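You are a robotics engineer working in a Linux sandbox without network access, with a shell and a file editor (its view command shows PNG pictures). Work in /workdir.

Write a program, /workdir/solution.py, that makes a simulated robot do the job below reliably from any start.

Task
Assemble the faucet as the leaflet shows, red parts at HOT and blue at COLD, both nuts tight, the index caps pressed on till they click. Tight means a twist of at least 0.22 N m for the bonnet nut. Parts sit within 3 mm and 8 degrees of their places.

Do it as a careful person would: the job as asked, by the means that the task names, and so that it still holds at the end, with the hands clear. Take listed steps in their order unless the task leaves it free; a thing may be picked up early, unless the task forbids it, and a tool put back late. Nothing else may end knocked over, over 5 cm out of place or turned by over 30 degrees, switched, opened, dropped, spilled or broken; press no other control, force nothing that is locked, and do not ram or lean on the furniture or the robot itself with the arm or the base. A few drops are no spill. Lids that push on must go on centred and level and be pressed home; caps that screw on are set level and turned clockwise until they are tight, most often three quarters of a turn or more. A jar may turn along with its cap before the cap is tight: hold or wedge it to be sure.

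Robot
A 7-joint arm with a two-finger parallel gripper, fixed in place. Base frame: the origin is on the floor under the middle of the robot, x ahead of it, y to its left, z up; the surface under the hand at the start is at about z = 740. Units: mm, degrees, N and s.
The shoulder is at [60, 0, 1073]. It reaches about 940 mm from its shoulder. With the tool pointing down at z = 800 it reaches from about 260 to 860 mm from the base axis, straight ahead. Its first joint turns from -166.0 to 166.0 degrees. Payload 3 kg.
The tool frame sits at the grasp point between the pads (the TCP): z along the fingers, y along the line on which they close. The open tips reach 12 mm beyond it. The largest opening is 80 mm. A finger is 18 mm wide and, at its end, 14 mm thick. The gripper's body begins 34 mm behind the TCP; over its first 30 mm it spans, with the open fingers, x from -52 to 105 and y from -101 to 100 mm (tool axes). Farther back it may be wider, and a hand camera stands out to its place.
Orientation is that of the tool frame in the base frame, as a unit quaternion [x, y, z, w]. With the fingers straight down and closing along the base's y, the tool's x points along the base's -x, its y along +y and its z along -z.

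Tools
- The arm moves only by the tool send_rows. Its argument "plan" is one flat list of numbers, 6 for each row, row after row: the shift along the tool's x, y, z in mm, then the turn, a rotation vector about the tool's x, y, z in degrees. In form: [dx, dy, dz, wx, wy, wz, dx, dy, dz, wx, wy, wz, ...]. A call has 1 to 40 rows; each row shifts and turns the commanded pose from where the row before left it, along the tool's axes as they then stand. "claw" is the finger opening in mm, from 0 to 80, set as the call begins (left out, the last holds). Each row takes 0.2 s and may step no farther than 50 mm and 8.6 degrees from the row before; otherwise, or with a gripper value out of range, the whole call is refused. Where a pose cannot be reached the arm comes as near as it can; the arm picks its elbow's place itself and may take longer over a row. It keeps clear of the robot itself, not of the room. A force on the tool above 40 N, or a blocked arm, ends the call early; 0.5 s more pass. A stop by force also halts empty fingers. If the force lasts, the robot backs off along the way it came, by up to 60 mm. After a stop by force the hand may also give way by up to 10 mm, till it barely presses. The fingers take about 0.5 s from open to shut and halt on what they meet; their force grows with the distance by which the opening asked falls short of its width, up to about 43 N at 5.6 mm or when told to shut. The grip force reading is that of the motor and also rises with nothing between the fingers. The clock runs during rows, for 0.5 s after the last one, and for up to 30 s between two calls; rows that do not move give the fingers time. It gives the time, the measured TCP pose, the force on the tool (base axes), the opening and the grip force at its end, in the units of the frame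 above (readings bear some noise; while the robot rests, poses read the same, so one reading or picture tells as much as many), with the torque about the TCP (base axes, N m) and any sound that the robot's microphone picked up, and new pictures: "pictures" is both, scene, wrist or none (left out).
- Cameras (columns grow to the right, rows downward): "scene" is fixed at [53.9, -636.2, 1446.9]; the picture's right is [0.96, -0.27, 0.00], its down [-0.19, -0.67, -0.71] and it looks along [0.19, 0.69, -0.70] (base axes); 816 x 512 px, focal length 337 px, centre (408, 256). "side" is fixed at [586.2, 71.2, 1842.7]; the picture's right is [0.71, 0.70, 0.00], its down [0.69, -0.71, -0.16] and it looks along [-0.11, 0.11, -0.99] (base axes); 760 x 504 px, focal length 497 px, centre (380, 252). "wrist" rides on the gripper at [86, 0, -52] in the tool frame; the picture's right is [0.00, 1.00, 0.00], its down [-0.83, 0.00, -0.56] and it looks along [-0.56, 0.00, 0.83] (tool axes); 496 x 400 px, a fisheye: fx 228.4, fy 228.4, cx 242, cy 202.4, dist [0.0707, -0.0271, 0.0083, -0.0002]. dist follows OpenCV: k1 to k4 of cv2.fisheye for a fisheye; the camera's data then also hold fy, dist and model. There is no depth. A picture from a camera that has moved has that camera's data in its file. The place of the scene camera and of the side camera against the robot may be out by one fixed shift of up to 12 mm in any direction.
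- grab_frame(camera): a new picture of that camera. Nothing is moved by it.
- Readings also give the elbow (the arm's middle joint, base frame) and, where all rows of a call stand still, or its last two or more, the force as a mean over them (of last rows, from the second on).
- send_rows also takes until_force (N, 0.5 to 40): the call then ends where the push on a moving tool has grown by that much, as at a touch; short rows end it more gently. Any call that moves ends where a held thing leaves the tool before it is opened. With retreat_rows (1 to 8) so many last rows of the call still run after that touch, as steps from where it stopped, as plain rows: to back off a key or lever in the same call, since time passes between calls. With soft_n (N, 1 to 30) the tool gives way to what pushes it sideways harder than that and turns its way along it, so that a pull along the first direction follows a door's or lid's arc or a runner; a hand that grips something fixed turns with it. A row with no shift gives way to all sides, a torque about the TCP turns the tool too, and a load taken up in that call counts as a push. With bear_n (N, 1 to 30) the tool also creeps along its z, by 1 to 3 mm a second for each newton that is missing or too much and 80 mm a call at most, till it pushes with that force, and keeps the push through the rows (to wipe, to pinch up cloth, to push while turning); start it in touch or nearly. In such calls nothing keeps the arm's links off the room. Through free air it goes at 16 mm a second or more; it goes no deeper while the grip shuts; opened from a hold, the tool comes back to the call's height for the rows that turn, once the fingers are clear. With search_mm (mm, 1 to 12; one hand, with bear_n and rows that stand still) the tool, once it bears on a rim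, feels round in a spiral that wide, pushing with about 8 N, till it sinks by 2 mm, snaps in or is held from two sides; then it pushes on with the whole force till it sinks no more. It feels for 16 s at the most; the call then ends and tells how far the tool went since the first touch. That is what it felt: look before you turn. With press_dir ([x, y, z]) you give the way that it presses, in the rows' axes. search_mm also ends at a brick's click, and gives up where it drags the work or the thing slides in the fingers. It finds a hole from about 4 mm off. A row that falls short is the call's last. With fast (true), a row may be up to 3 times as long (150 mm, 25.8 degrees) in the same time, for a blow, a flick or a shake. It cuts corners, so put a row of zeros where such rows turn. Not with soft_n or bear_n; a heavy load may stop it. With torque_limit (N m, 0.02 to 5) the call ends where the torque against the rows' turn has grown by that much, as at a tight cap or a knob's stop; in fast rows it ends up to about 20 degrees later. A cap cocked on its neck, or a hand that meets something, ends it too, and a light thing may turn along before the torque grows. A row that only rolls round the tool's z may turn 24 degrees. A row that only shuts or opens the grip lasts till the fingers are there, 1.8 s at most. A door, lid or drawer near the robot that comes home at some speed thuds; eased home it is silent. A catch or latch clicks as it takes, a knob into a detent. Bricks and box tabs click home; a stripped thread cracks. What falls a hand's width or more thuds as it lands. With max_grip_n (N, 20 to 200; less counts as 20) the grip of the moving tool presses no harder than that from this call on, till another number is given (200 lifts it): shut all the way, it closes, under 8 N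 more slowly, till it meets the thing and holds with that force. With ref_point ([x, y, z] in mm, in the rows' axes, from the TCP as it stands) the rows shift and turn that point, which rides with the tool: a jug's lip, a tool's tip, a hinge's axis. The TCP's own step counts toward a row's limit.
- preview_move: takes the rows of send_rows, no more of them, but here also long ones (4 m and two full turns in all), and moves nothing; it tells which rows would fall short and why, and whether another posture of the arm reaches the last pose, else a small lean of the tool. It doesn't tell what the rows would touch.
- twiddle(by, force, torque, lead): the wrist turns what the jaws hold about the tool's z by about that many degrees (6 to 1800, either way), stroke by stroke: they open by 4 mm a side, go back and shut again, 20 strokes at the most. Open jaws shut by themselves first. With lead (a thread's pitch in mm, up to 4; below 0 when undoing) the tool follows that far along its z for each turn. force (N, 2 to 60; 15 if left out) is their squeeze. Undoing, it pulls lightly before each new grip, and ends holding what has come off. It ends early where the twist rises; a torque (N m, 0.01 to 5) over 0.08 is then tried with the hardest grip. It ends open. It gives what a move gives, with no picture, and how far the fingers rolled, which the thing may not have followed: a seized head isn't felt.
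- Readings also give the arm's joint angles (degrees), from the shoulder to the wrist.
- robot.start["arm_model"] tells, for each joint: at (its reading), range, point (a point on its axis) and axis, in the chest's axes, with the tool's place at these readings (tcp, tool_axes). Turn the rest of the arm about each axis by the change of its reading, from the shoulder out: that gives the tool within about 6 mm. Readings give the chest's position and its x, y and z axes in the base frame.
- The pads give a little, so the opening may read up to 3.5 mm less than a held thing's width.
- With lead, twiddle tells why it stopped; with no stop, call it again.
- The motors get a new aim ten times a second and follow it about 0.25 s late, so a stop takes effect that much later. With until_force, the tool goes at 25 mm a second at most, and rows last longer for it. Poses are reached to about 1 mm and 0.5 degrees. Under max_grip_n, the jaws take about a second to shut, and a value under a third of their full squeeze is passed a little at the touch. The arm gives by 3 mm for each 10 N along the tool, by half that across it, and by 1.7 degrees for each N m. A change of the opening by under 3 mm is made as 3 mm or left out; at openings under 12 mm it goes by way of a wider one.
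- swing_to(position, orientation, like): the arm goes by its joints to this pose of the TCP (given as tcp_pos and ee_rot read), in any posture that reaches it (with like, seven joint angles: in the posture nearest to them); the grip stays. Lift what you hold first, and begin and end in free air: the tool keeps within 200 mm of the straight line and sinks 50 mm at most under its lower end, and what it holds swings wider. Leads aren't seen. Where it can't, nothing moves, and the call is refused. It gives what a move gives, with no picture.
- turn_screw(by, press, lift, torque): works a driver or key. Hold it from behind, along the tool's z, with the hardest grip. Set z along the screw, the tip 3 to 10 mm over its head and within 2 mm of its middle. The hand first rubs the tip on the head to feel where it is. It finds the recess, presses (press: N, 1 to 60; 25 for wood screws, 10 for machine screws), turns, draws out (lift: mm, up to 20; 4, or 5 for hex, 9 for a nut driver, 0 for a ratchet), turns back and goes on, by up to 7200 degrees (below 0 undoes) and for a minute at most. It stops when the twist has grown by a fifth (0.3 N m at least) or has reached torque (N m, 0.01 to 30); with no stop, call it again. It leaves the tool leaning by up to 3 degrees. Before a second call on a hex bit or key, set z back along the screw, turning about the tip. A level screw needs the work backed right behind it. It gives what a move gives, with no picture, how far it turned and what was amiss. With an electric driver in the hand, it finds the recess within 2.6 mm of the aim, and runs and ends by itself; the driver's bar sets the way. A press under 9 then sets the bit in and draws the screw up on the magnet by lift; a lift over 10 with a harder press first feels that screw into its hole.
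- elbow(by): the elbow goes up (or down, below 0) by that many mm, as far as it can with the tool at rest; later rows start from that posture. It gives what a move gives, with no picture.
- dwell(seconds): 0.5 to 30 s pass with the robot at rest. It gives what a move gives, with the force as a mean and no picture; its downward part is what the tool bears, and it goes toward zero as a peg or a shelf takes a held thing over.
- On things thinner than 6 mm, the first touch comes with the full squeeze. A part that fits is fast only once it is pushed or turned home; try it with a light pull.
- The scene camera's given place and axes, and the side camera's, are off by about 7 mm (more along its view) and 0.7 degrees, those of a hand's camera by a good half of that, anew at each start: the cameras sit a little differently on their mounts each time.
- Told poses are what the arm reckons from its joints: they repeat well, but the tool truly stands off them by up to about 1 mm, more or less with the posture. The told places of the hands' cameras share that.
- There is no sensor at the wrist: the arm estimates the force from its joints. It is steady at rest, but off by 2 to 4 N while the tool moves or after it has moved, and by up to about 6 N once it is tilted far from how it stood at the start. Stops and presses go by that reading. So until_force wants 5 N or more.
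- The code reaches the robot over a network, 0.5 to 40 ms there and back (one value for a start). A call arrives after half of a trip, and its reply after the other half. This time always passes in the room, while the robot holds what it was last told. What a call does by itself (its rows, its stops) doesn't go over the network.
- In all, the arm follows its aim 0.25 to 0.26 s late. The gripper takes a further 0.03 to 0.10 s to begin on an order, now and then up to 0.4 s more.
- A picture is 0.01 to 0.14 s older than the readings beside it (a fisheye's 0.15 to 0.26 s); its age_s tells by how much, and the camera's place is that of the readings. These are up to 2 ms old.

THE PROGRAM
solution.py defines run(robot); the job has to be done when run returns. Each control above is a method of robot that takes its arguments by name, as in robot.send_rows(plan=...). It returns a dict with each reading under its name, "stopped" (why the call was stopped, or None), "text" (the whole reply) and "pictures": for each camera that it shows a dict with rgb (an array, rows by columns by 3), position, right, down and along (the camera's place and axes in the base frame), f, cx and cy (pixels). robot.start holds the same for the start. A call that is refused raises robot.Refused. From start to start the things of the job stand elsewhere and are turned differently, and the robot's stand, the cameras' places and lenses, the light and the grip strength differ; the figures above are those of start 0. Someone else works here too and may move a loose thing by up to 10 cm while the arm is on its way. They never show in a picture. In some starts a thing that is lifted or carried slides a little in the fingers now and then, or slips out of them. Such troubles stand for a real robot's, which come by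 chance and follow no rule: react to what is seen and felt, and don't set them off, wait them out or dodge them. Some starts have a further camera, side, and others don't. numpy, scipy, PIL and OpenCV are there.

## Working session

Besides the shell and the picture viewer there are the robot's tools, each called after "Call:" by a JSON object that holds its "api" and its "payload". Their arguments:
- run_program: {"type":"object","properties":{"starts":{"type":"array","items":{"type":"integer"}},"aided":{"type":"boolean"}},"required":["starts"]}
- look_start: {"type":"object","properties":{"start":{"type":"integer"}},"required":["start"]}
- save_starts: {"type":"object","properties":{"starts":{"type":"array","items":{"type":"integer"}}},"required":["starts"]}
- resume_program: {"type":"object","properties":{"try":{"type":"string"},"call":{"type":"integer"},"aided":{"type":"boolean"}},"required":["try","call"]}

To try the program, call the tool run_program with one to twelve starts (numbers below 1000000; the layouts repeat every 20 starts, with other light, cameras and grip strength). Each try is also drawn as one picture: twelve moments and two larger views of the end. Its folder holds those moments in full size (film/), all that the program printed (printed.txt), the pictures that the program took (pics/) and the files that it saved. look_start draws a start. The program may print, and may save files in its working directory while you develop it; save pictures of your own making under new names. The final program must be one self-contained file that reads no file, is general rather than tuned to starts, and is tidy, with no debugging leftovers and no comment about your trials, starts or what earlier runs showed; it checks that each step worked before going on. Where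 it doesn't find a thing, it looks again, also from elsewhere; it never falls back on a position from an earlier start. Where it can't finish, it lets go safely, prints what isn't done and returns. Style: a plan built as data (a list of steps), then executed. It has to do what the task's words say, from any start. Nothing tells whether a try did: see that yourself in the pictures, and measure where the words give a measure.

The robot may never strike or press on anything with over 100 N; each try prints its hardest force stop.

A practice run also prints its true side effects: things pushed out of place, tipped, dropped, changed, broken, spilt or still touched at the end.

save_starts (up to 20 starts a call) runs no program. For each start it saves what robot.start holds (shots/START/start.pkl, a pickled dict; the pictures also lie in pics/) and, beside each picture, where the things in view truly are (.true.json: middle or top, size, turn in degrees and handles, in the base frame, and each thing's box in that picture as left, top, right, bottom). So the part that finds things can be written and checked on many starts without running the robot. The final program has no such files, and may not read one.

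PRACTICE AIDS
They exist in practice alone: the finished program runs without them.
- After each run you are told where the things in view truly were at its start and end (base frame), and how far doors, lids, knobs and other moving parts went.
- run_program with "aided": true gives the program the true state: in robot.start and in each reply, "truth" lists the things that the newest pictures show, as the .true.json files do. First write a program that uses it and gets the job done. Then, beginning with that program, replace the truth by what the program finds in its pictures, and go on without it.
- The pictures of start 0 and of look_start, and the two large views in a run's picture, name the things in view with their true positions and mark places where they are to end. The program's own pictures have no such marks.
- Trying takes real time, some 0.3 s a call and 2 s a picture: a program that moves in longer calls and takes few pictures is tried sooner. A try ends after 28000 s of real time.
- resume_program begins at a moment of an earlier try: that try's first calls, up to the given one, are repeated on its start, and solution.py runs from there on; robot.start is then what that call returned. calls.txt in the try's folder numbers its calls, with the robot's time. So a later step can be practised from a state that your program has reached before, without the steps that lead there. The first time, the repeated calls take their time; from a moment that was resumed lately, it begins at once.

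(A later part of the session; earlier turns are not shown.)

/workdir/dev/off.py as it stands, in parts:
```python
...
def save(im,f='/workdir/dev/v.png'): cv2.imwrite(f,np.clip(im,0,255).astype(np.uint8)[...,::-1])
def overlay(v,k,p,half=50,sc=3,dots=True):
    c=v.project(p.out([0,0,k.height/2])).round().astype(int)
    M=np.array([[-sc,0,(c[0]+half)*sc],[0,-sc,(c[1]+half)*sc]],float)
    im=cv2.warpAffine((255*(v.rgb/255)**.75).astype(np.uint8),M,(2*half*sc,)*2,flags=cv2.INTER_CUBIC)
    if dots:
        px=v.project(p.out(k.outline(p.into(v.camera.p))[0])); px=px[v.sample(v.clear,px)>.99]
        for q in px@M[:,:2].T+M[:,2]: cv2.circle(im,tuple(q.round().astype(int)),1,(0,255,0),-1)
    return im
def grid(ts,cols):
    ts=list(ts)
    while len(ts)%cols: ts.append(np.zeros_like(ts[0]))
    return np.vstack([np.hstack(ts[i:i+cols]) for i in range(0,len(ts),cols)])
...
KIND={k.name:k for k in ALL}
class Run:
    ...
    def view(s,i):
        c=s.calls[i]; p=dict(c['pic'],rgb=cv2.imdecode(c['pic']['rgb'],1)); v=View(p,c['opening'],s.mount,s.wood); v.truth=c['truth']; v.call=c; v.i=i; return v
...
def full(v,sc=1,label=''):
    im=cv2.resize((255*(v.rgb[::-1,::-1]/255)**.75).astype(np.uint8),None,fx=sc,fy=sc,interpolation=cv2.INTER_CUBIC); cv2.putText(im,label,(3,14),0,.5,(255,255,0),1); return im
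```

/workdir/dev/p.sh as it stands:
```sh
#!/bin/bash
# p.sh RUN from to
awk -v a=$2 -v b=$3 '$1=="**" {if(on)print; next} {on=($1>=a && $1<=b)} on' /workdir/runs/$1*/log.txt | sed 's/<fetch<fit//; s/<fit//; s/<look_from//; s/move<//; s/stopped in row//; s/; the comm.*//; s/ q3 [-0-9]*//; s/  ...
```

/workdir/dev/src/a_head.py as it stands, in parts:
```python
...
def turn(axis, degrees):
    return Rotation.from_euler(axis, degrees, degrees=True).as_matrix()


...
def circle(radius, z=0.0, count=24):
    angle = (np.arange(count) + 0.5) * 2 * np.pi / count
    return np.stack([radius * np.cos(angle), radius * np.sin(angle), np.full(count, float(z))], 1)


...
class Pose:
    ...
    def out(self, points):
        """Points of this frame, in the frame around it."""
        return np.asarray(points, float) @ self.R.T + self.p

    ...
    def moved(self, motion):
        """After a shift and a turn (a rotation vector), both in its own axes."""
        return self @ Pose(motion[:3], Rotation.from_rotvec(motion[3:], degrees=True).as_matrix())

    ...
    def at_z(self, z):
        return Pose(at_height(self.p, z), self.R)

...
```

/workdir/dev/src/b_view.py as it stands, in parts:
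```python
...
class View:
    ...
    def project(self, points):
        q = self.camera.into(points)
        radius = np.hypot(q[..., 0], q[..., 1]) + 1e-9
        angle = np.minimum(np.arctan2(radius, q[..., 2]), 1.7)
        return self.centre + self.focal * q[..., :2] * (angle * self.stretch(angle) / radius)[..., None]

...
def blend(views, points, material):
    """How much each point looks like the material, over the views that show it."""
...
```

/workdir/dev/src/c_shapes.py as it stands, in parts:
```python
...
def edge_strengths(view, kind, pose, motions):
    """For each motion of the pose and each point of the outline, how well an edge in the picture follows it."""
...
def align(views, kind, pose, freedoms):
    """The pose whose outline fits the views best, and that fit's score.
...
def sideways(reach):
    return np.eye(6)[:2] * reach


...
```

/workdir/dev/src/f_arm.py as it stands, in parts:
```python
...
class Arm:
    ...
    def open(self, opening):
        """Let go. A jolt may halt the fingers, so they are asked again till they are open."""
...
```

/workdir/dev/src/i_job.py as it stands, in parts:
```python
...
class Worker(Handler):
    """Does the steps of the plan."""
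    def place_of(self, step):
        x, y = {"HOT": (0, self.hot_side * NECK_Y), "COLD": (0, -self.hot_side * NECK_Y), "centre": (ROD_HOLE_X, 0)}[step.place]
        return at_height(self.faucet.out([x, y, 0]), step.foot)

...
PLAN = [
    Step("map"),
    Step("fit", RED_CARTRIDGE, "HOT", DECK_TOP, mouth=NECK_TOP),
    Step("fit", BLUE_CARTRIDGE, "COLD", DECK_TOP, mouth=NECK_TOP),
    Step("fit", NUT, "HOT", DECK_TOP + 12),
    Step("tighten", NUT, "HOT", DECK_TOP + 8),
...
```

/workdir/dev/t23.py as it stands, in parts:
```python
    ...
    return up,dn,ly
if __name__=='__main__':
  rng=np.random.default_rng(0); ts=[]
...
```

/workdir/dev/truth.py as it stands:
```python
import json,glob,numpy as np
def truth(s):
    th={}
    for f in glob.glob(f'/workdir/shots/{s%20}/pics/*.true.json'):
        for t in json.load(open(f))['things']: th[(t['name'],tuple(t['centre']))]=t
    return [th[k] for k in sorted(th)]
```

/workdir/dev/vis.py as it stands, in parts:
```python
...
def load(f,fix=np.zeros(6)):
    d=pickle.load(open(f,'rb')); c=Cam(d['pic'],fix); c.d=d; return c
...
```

```bash
cd /workdir/dev && ./p.sh 025_start93 146 176 170; cp /workdir/runs/025_start93/film.png v.png
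```

```text
146 285.4 open<tighten [531.1 445. 819.4] tw 163 ln 0 o 47.1/0 F [-0.7 -0.1 -0.8] Tz 0.15 
147 286.3 tighten [531.1 444.1 883.8] tw 163 ln 0 o 47.1/0 F [ 0. 0.1 -0.8] Tz 0.06 
148 289.0 travel<look_at<measure<find [409.5 454.9 868.4] tw 77 ln 0 o 47.1/0 F [0.4 1.5 0.4] Tz 0.08 
149 289.7 look<look_at<measure<find [409.2 455.2 868.5] tw 78 ln 0 o 47.1/0 F [0.4 1.3 0.2] Tz 0.07 
150 295.9 travel<come_down<draw_out [409.1 310.2 811.8] tw 189 ln 48 o 56.9/0 F [ 2.6 1.2 -0.3] Tz 0.23 
151 296.6 look<come_down<draw_out [408.4 310.2 811.7] tw 189 ln 48 o 56.9/0 F [ 2. 2. -0.3] Tz 0.19 
152 299.4 lower<come_down<draw_out [408.5 310.5 768.9] tw 189 ln 48 o 56.9/0 F [0.7 1.6 2.4] Tz 0.15 
153 304.1 draw_out [458.5 372. 770. ] tw 188 ln 48 o 56.9/0 F [ 1.1 -1.9 -0.4] Tz 0.19 
154 305.2 shut<pinch<draw_out [453.8 366.9 779.4] tw 188 ln 48 o 0.0/24 F [1. 0.6 0.7] Tz -0.05 1: the force on the tool passed its limit at 40 N (the readings are from a
155 306.7 open<pinch<draw_out [454.8 368.3 776.4] tw 188 ln 48 o 56.9/0 F [ 2.2 1.1 -0.1] Tz 0.15 
156 307.8 open<draw_out [454.8 368.3 776.4] tw 188 ln 48 o 56.9/0 F [ 2.3 1.1 -0.1] Tz 0.16 
157 310.1 draw_out [409. 312.3 808.4] tw 189 ln 48 o 56.9/0 F [ 2.4 1.1 -0.9] Tz 0.09 
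** fit the collar at HOT: the fingers did not close on the collar
158 311.3 raise_elbow [410. 312. 808.] tw 189 ln 48 o 56.9/0 F [1.8 0.6 0.7] Tz 0.14 out of reach, approached as far as the arm can: row 1
159 315.4 travel<look_at<measure<find [408.4 455.2 868.4] tw 77 ln 0 o 56.9/0 F [ 1.6 -1.1 -0.5] Tz 0.12 
160 316.1 look<look_at<measure<find [408.3 455.1 868.4] tw 78 ln 0 o 56.9/0 F [ 1.3 -0.8 -0.3] Tz 0.10 
161 321.8 travel<come_down<draw_out [404.7 313.2 810.5] tw 189 ln 48 o 56.9/0 F [1.8 1.6 1. ] Tz 0.08 
162 322.6 look<come_down<draw_out [404.7 313.3 810.6] tw 189 ln 48 o 56.9/0 F [2.3 1.7 0.5] Tz 0.10 
163 325.3 lower<come_down<draw_out [404.4 313.6 768.6] tw 189 ln 48 o 56.9/0 F [2.8 2.8 3. ] Tz 0.10 
164 330.4 draw_out [454.7 375.3 768.7] tw 188 ln 48 o 56.9/0 F [ 0. -0.6 1.4] Tz 0.16 21: touch
165 331.5 open<draw_out [454.7 375.2 769. ] tw 188 ln 48 o 56.9/0 F [ 0.1 -1.3 -1.6] Tz 0.19 
166 334.0 draw_out [405. 312.8 812.1] tw 189 ln 48 o 56.9/0 F [ 2.4 2.2 -1.8] Tz -0.06 
** fit the collar at HOT: the hand met something on its way in to the collar
167 335.3 raise_elbow [405.5 313.6 811.9] tw 189 ln 48 o 56.9/0 F [ 1.9 1.9 -0.1] Tz 0.10 out of reach, approached as far as the arm can: row 1
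168 339.0 travel<look_at<measure<find [393.7 446. 869.5] tw 87 ln 0 o 56.9/0 F [ 1. -0.5 -0.7] Tz 0.08 
169 339.7 look<look_at<measure<find [393.7 445.8 869.4] tw 87 ln 0 o 56.9/0 F [ 1.1 -0.4 -0.6] Tz 0.06 
170 346.4 travel<come_down<draw_out [379.2 345.1 811.7] tw 160 ln 48 o 56.9/0 F [2.6 1.1 2.2] Tz 0.19 
171 347.1 look<come_down<draw_out [379.6 345.1 811. ] tw 160 ln 48 o 56.9/0 F [2.5 0.8 1.8] Tz 0.23 
172 349.9 lower<come_down<draw_out [379.4 344.6 768.6] tw 160 ln 48 o 56.9/0 F [2.5 0.8 1.6] Tz 0.29 
173 353.9 draw_out [434.6 372.9 767.9] tw 162 ln 48 o 56.9/0 F [2.4 0.8 0. ] Tz 0.13 17: touch
174 355.0 open<draw_out [434.5 372.9 767.9] tw 162 ln 48 o 56.9/0 F [2.6 1. 0.4] Tz 0.13 
175 357.3 draw_out [379. 344.5 811.4] tw 160 ln 48 o 56.9/0 F [ 2.6 1.7 -0.3] Tz -0.04 
** fit the collar at HOT: the hand met something on its way in to the collar
176 359.2 raise_elbow [379.9 345. 811.6] tw 160 ln 48 o 56.9/0 F [3. 1.9 0.4] Tz 0.07 out of reach, approached as far as the arm can: row 1
```

```bash
cd /workdir/dev && cat > t27.py <<'E'
from off import *
r=Run('025_start93'); ts=[]
for i in (149,151,171):
    v=r.view(i); im=full(v,2,str(i))
    pts=r.frame.at_z(0).out(np.array([[x,y,797-0.156*x-dz] for x in range(-113,10,10) for y in(-15,15) for dz in (0,)]))
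    for q in v.project(pts): cv2.circle(im,(int(991-2*q[0]),int(799-2*q[1])),2,(0,255,0),-1)
    ts.append(im[100:760,150:850])
save(grid(ts,3))
E
python t27.py
```

```text
(no output)
```

View /workdir/dev/v.png

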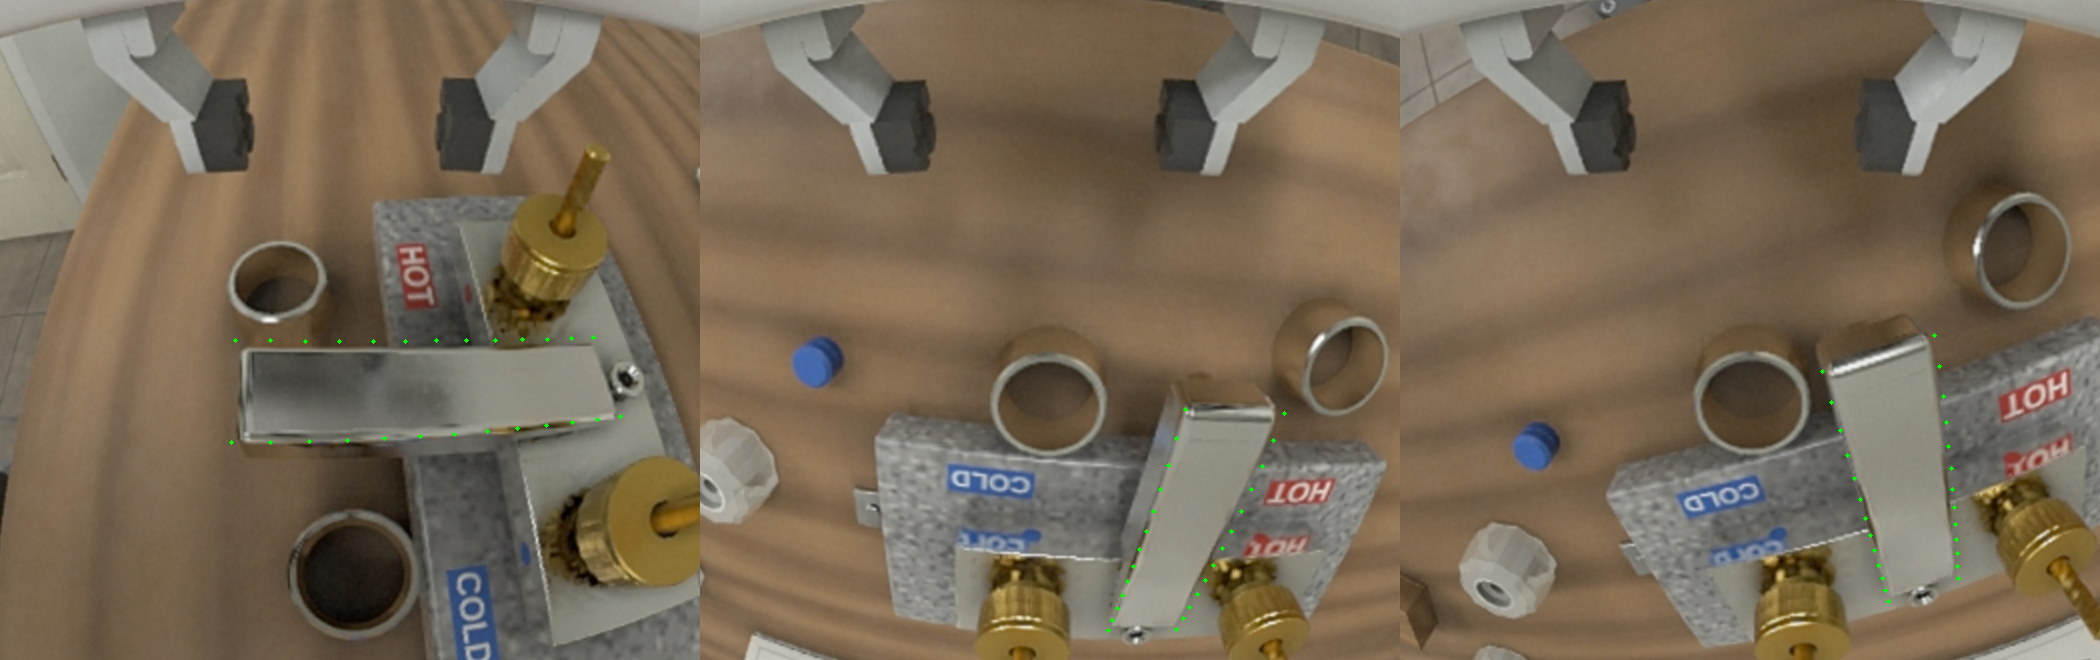

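```bash
cd /workdir/dev && cat > t27.py <<'E'
from off import *
r=Run('025_start93'); ts=[]
for i in (149,151,171):
    v=r.view(i); f=r.frame.at_z(0); c=v.project(f.out([-95,0,795])); sc=6; half=55
    M=np.array([[-sc,0,(c[0]+half)*sc],[0,-sc,(c[1]+half)*sc]],float)
    im=cv2.warpAffine((255*(v.rgb/255)**.6).astype(np.uint8),M,(2*half*sc,)*2,flags=cv2.INTER_CUBIC)
    for dz,col in ((0,(0,255,0)),(15,(255,0,0)),(25,(0,0,255))):
        pts=f.out(np.array([[x,y,797-0.156*x-dz] for x in range(-110,10,10) for y in(-14,14)]))
        for q in v.project(pts)@M[:,:2].T+M[:,2]: cv2.circle(im,tuple(q.round().astype(int)),2,col,-1)
    ts.append(im)
save(grid(ts,3))
E
python t27.py
```

```text
(no output)
```

View /workdir/dev/v.png

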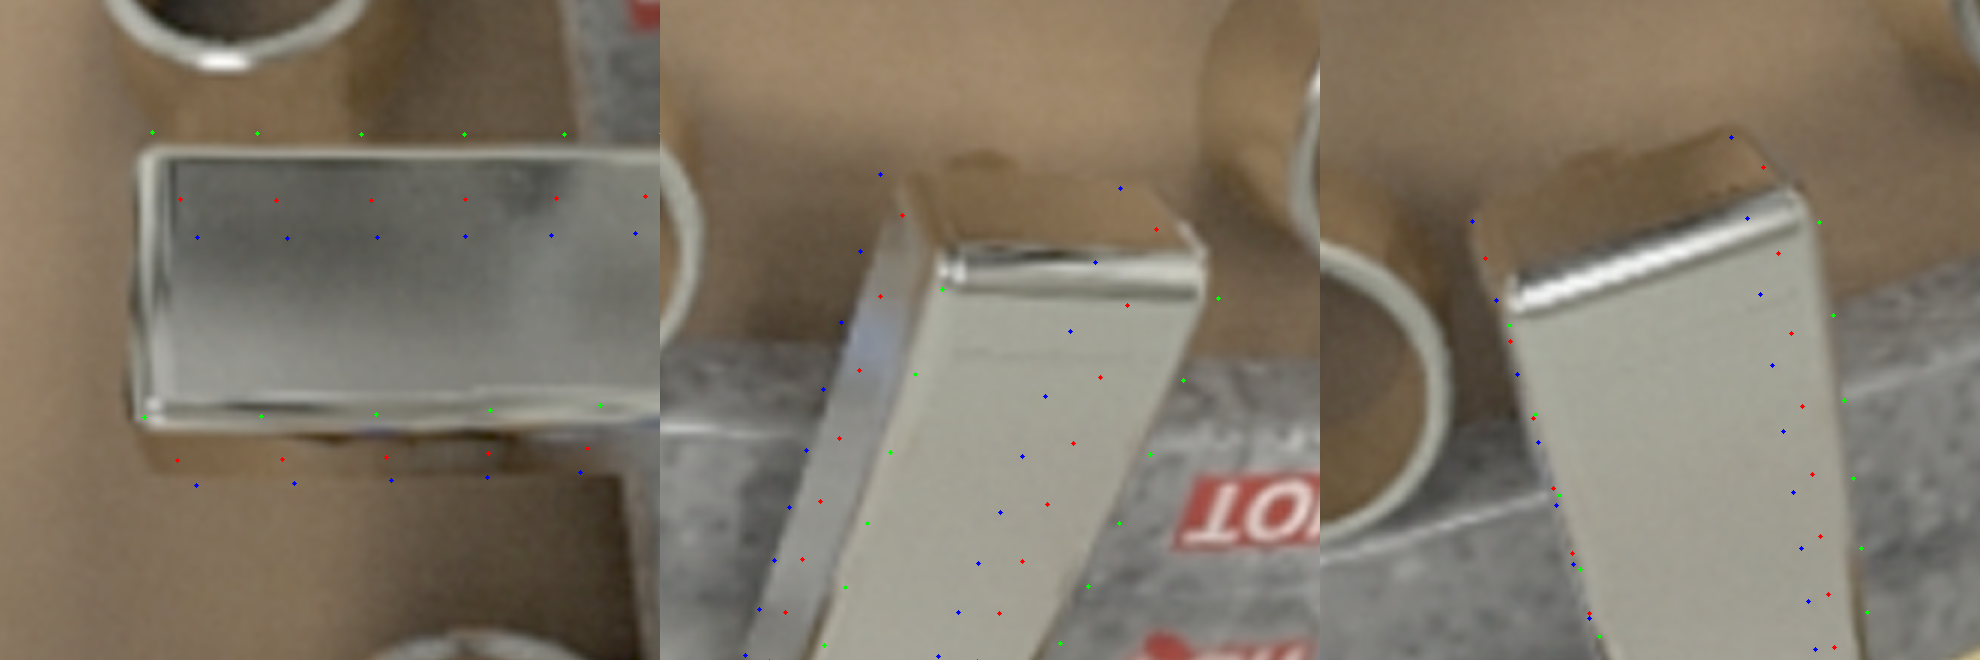

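```bash
cd /workdir/dev && cat > t28.py <<'E'
from off import *
from collections import defaultdict
import sys
def fit(v,k,hold,dz,tip,n=(9,7)):
    pose=v.tool@hold; best=None
    pivot=k.grip-6
    ms=[]
    for z,a in product(dz,tip):
        Rm=turn('y',a); p=np.array([0,0,pivot])-Rm@[0,0,pivot+z]
        ms.append(np.r_[p,0,a,0])
    ms=np.array(ms); sc=edge_strengths(v,k,pose,ms).mean(1); j=sc.argmax()
    return sc[j],list(product(dz,tip))[j]
if __name__=='__main__':
  M=defaultdict(list); ts=[]
  for n in sorted(glob.glob('/workdir/runs/025_*')):
    r=Run(n); g=None
    for i,c in enumerate(r.calls):
        if not(c['pic'] and c['held']): continue
        k=KIND[c['held'][0]]; hold=Pose(*c['held'][1:]); v=r.view(i)
        near=fit(v,k,hold,np.arange(-2,2.1,.5),np.arange(-4,4.1,1)); wide=fit(v,k,hold,np.arange(-2,28.1,1),np.arange(-30,30.1,2))
        far=[fit(v,k,hold.moved(np.array([0,0,d,0,0,0])),np.arange(-2,2.1,.5),np.arange(-4,4.1,1))[0] for d in (5,10)]
        tag='grip' if 'pick' in c['st'] else 'carr'
        if n.endswith('96') and i==27: print('SLID',near,wide); ts.append(overlay(v,k,v.tool@hold,70,2)); continue
        M[k.name.split()[-1],tag].append([near[0],near[0]/wide[0],*near[1],far[0]/near[0],far[1]/near[0]])
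        if n.endswith('95') and 'blue' not in k.name and len(M[k.name.split()[-1],tag])%2: ts.append(overlay(v,k,v.tool@hold,70,2))
  for k,a in sorted(M.items()): a=np.array(a); print('%25s'%(k,),len(a),'min',a.min(0),'max',a.max(0))
  save(grid(ts,6))
E
python t28.py
```

```text
SLID (np.float64(0.059445069063307265), (np.float64(2.0), np.float64(2.0))) (np.float64(0.19138078670036635), (np.float64(27.0), np.float64(-24.0)))
          ('cap', 'carr') 17 min [ 0.18  1.   -1.5  -1.    0.17  0.05] max [0.23 1.11 0.   0.   0.45 0.21]
          ('cap', 'grip') 18 min [ 0.2   1.   -1.5  -2.    0.16  0.1 ] max [0.24 1.11 0.   0.   0.46 0.35]
    ('cartridge', 'carr') 19 min [ 0.2   1.   -2.   -4.    0.95  0.52] max [0.24 1.03 0.   0.   1.13 0.74]
    ('cartridge', 'grip') 23 min [ 0.18  0.94 -2.   -4.    0.88  0.45] max [ 0.25  1.05 -0.5   1.    1.12  1.05]
       ('collar', 'carr') 18 min [ 0.15  1.   -1.   -2.    0.26 -0.11] max [0.21 1.11 1.   2.   0.86 0.  ]
       ('collar', 'grip') 19 min [ 0.21  0.98 -1.   -2.    0.32 -0.01] max [0.3  1.11 1.   4.   0.77 0.25]
         ('knob', 'carr') 18 min [ 0.08  0.93 -2.   -4.    0.35  0.18] max [ 0.11  1.11 -1.   -4.    0.63  0.47]
         ('knob', 'grip') 21 min [ 0.1   0.92 -2.   -4.    0.42  0.19] max [ 0.15  1.09 -1.    2.    0.98  0.67]
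          ('nut', 'carr') 20 min [ 0.23  1.   -2.   -3.    0.13  0.08] max [0.29 1.14 1.   2.   0.72 0.16]
          ('nut', 'grip') 25 min [ 0.28  1.   -2.   -3.    0.15  0.1 ] max [0.35 1.13 0.5  0.   0.7  0.19]
          ('rod', 'carr') 8 min [ 0.12  0.97 -2.   -4.    0.46  0.5 ] max [ 0.15  1.04 -0.5   1.    0.69  0.66]
          ('rod', 'grip') 8 min [ 0.05  1.   -1.5  -4.    0.21  0.36] max [ 0.12  1.03 -1.    0.    0.47  0.77]
```

View /workdir/dev/v.png

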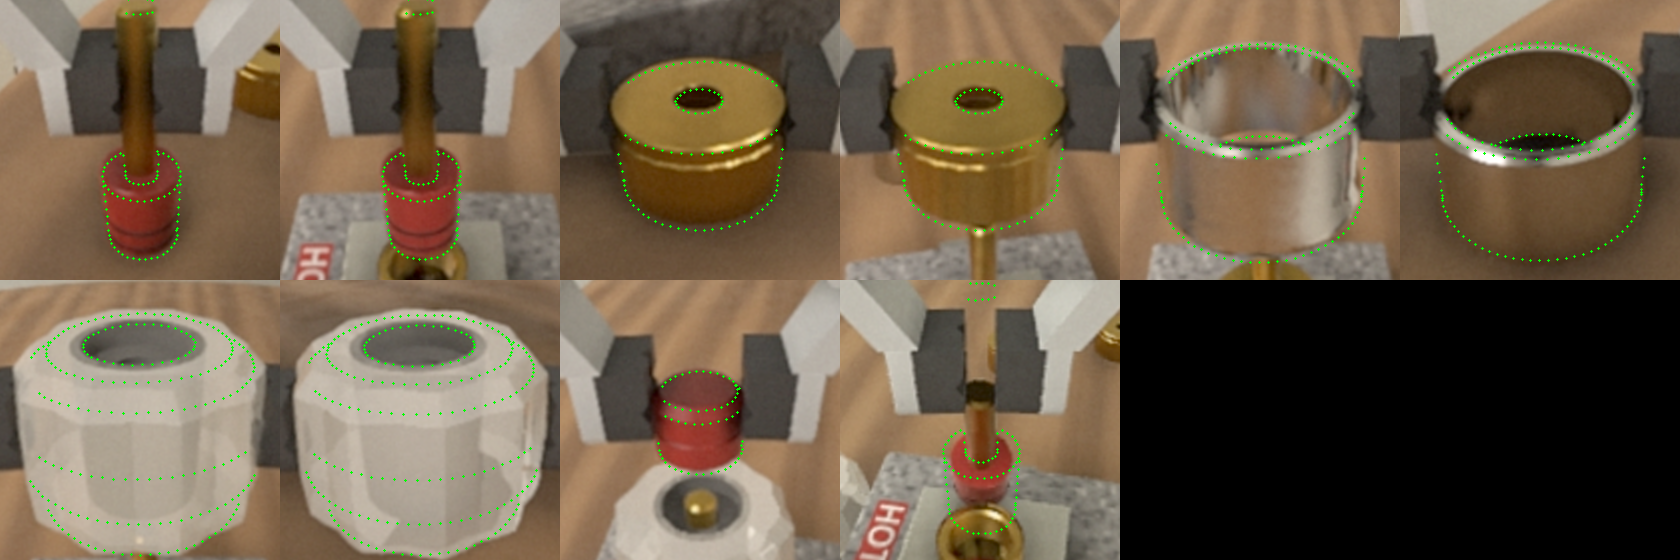

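```bash
cd /workdir/dev && cat > t29.py <<'E'
from off import *
from collections import defaultdict
import sys
FITS=[s for s in PLAN if s.action=='fit']
def test(v,k,place):
    pose,sc=align([v],k,Pose(place),sideways(3))
    wide=align([v],k,Pose(place),np.eye(6)[:3]*[[4],[4],[14]])
    mat,rad,z=k.marks[0]
    return [sc,np.linalg.norm(pose.p-place),sc/wide[1],blend([v],pose.out(circle(rad,z)),mat).mean()],pose
M=defaultdict(list); ts=[]
for n in sorted(glob.glob('/workdir/runs/025_*')):
    r=Run(n); hot=pickle.load(open(n+'/log.pkl','rb'))['hot']
    w=Worker.__new__(Worker); w.faucet=r.frame; w.hot_side=hot
    idx=[i for i,c in enumerate(r.calls) if c['pic'] and c['st']==['look','fit']]
    for j,i in enumerate(idx):
        st=FITS[j]; v=r.view(i); a,pose=test(v,st.kind,w.place_of(st))
        bad=n.endswith('96') and st.place=='HOT' and j in (0,8)
        if bad: print('bad',st,np.array(a))
        else: M[st.kind.name.split()[-1],'is'].append(a)
        if n.endswith('95') and j%2==0 or bad: ts.append(overlay(v,st.kind,pose,70,2))
        nxt=FITS[j+2] if j<8 else FITS[10] if j<10 else None
        for s2 in [nxt]+([FITS[1]] if j==0 else []):
            if s2: M[s2.kind.name.split()[-1],'not'].append(test(v,s2.kind,w.place_of(s2))[0])
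for k,a in sorted(M.items()): a=np.array(a); print('%25s'%(k,),len(a),'min',a.min(0),'max',a.max(0))
save(grid(ts,4))
E
python t29.py
```

```text
bad fit the red cartridge at HOT [0.06 4.15 0.87 0.  ]
bad fit the red cap at HOT [0.19 2.2  0.87 0.93]
            ('cap', 'is') 16 min [0.17 0.43 0.85 0.93] max [0.24 2.82 0.98 1.  ]
           ('cap', 'not') 18 min [0.04 0.9  0.23 0.  ] max [0.07 3.7  0.49 0.  ]
      ('cartridge', 'is') 19 min [0.15 0.31 0.83 0.43] max [0.19 2.8  0.93 0.83]
     ('cartridge', 'not') 10 min [0.1  0.27 0.83 0.  ] max [0.18 2.48 1.06 0.  ]
         ('collar', 'is') 18 min [0.14 0.33 0.85 0.  ] max [0.17 1.57 0.95 0.6 ]
        ('collar', 'not') 20 min [0.05 0.78 0.7  0.05] max [0.09 3.89 0.93 0.54]
           ('knob', 'is') 18 min [0.09 0.21 0.7  0.91] max [0.12 1.94 0.88 1.  ]
          ('knob', 'not') 18 min [0.02 1.2  0.57 0.23] max [0.04 3.12 0.94 0.7 ]
            ('nut', 'is') 20 min [0.17 0.25 0.95 0.93] max [0.28 1.39 1.   1.  ]
           ('nut', 'not') 20 min [0.04 3.13 0.41 0.11] max [0.09 5.05 0.94 0.38]
            ('rod', 'is') 8 min [0.03 0.71 0.35 0.99] max [0.08 4.06 1.   1.  ]
           ('rod', 'not') 17 min [-0.03  0.83 -7.36  0.  ] max [0.08 5.05 1.44 1.  ]
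```

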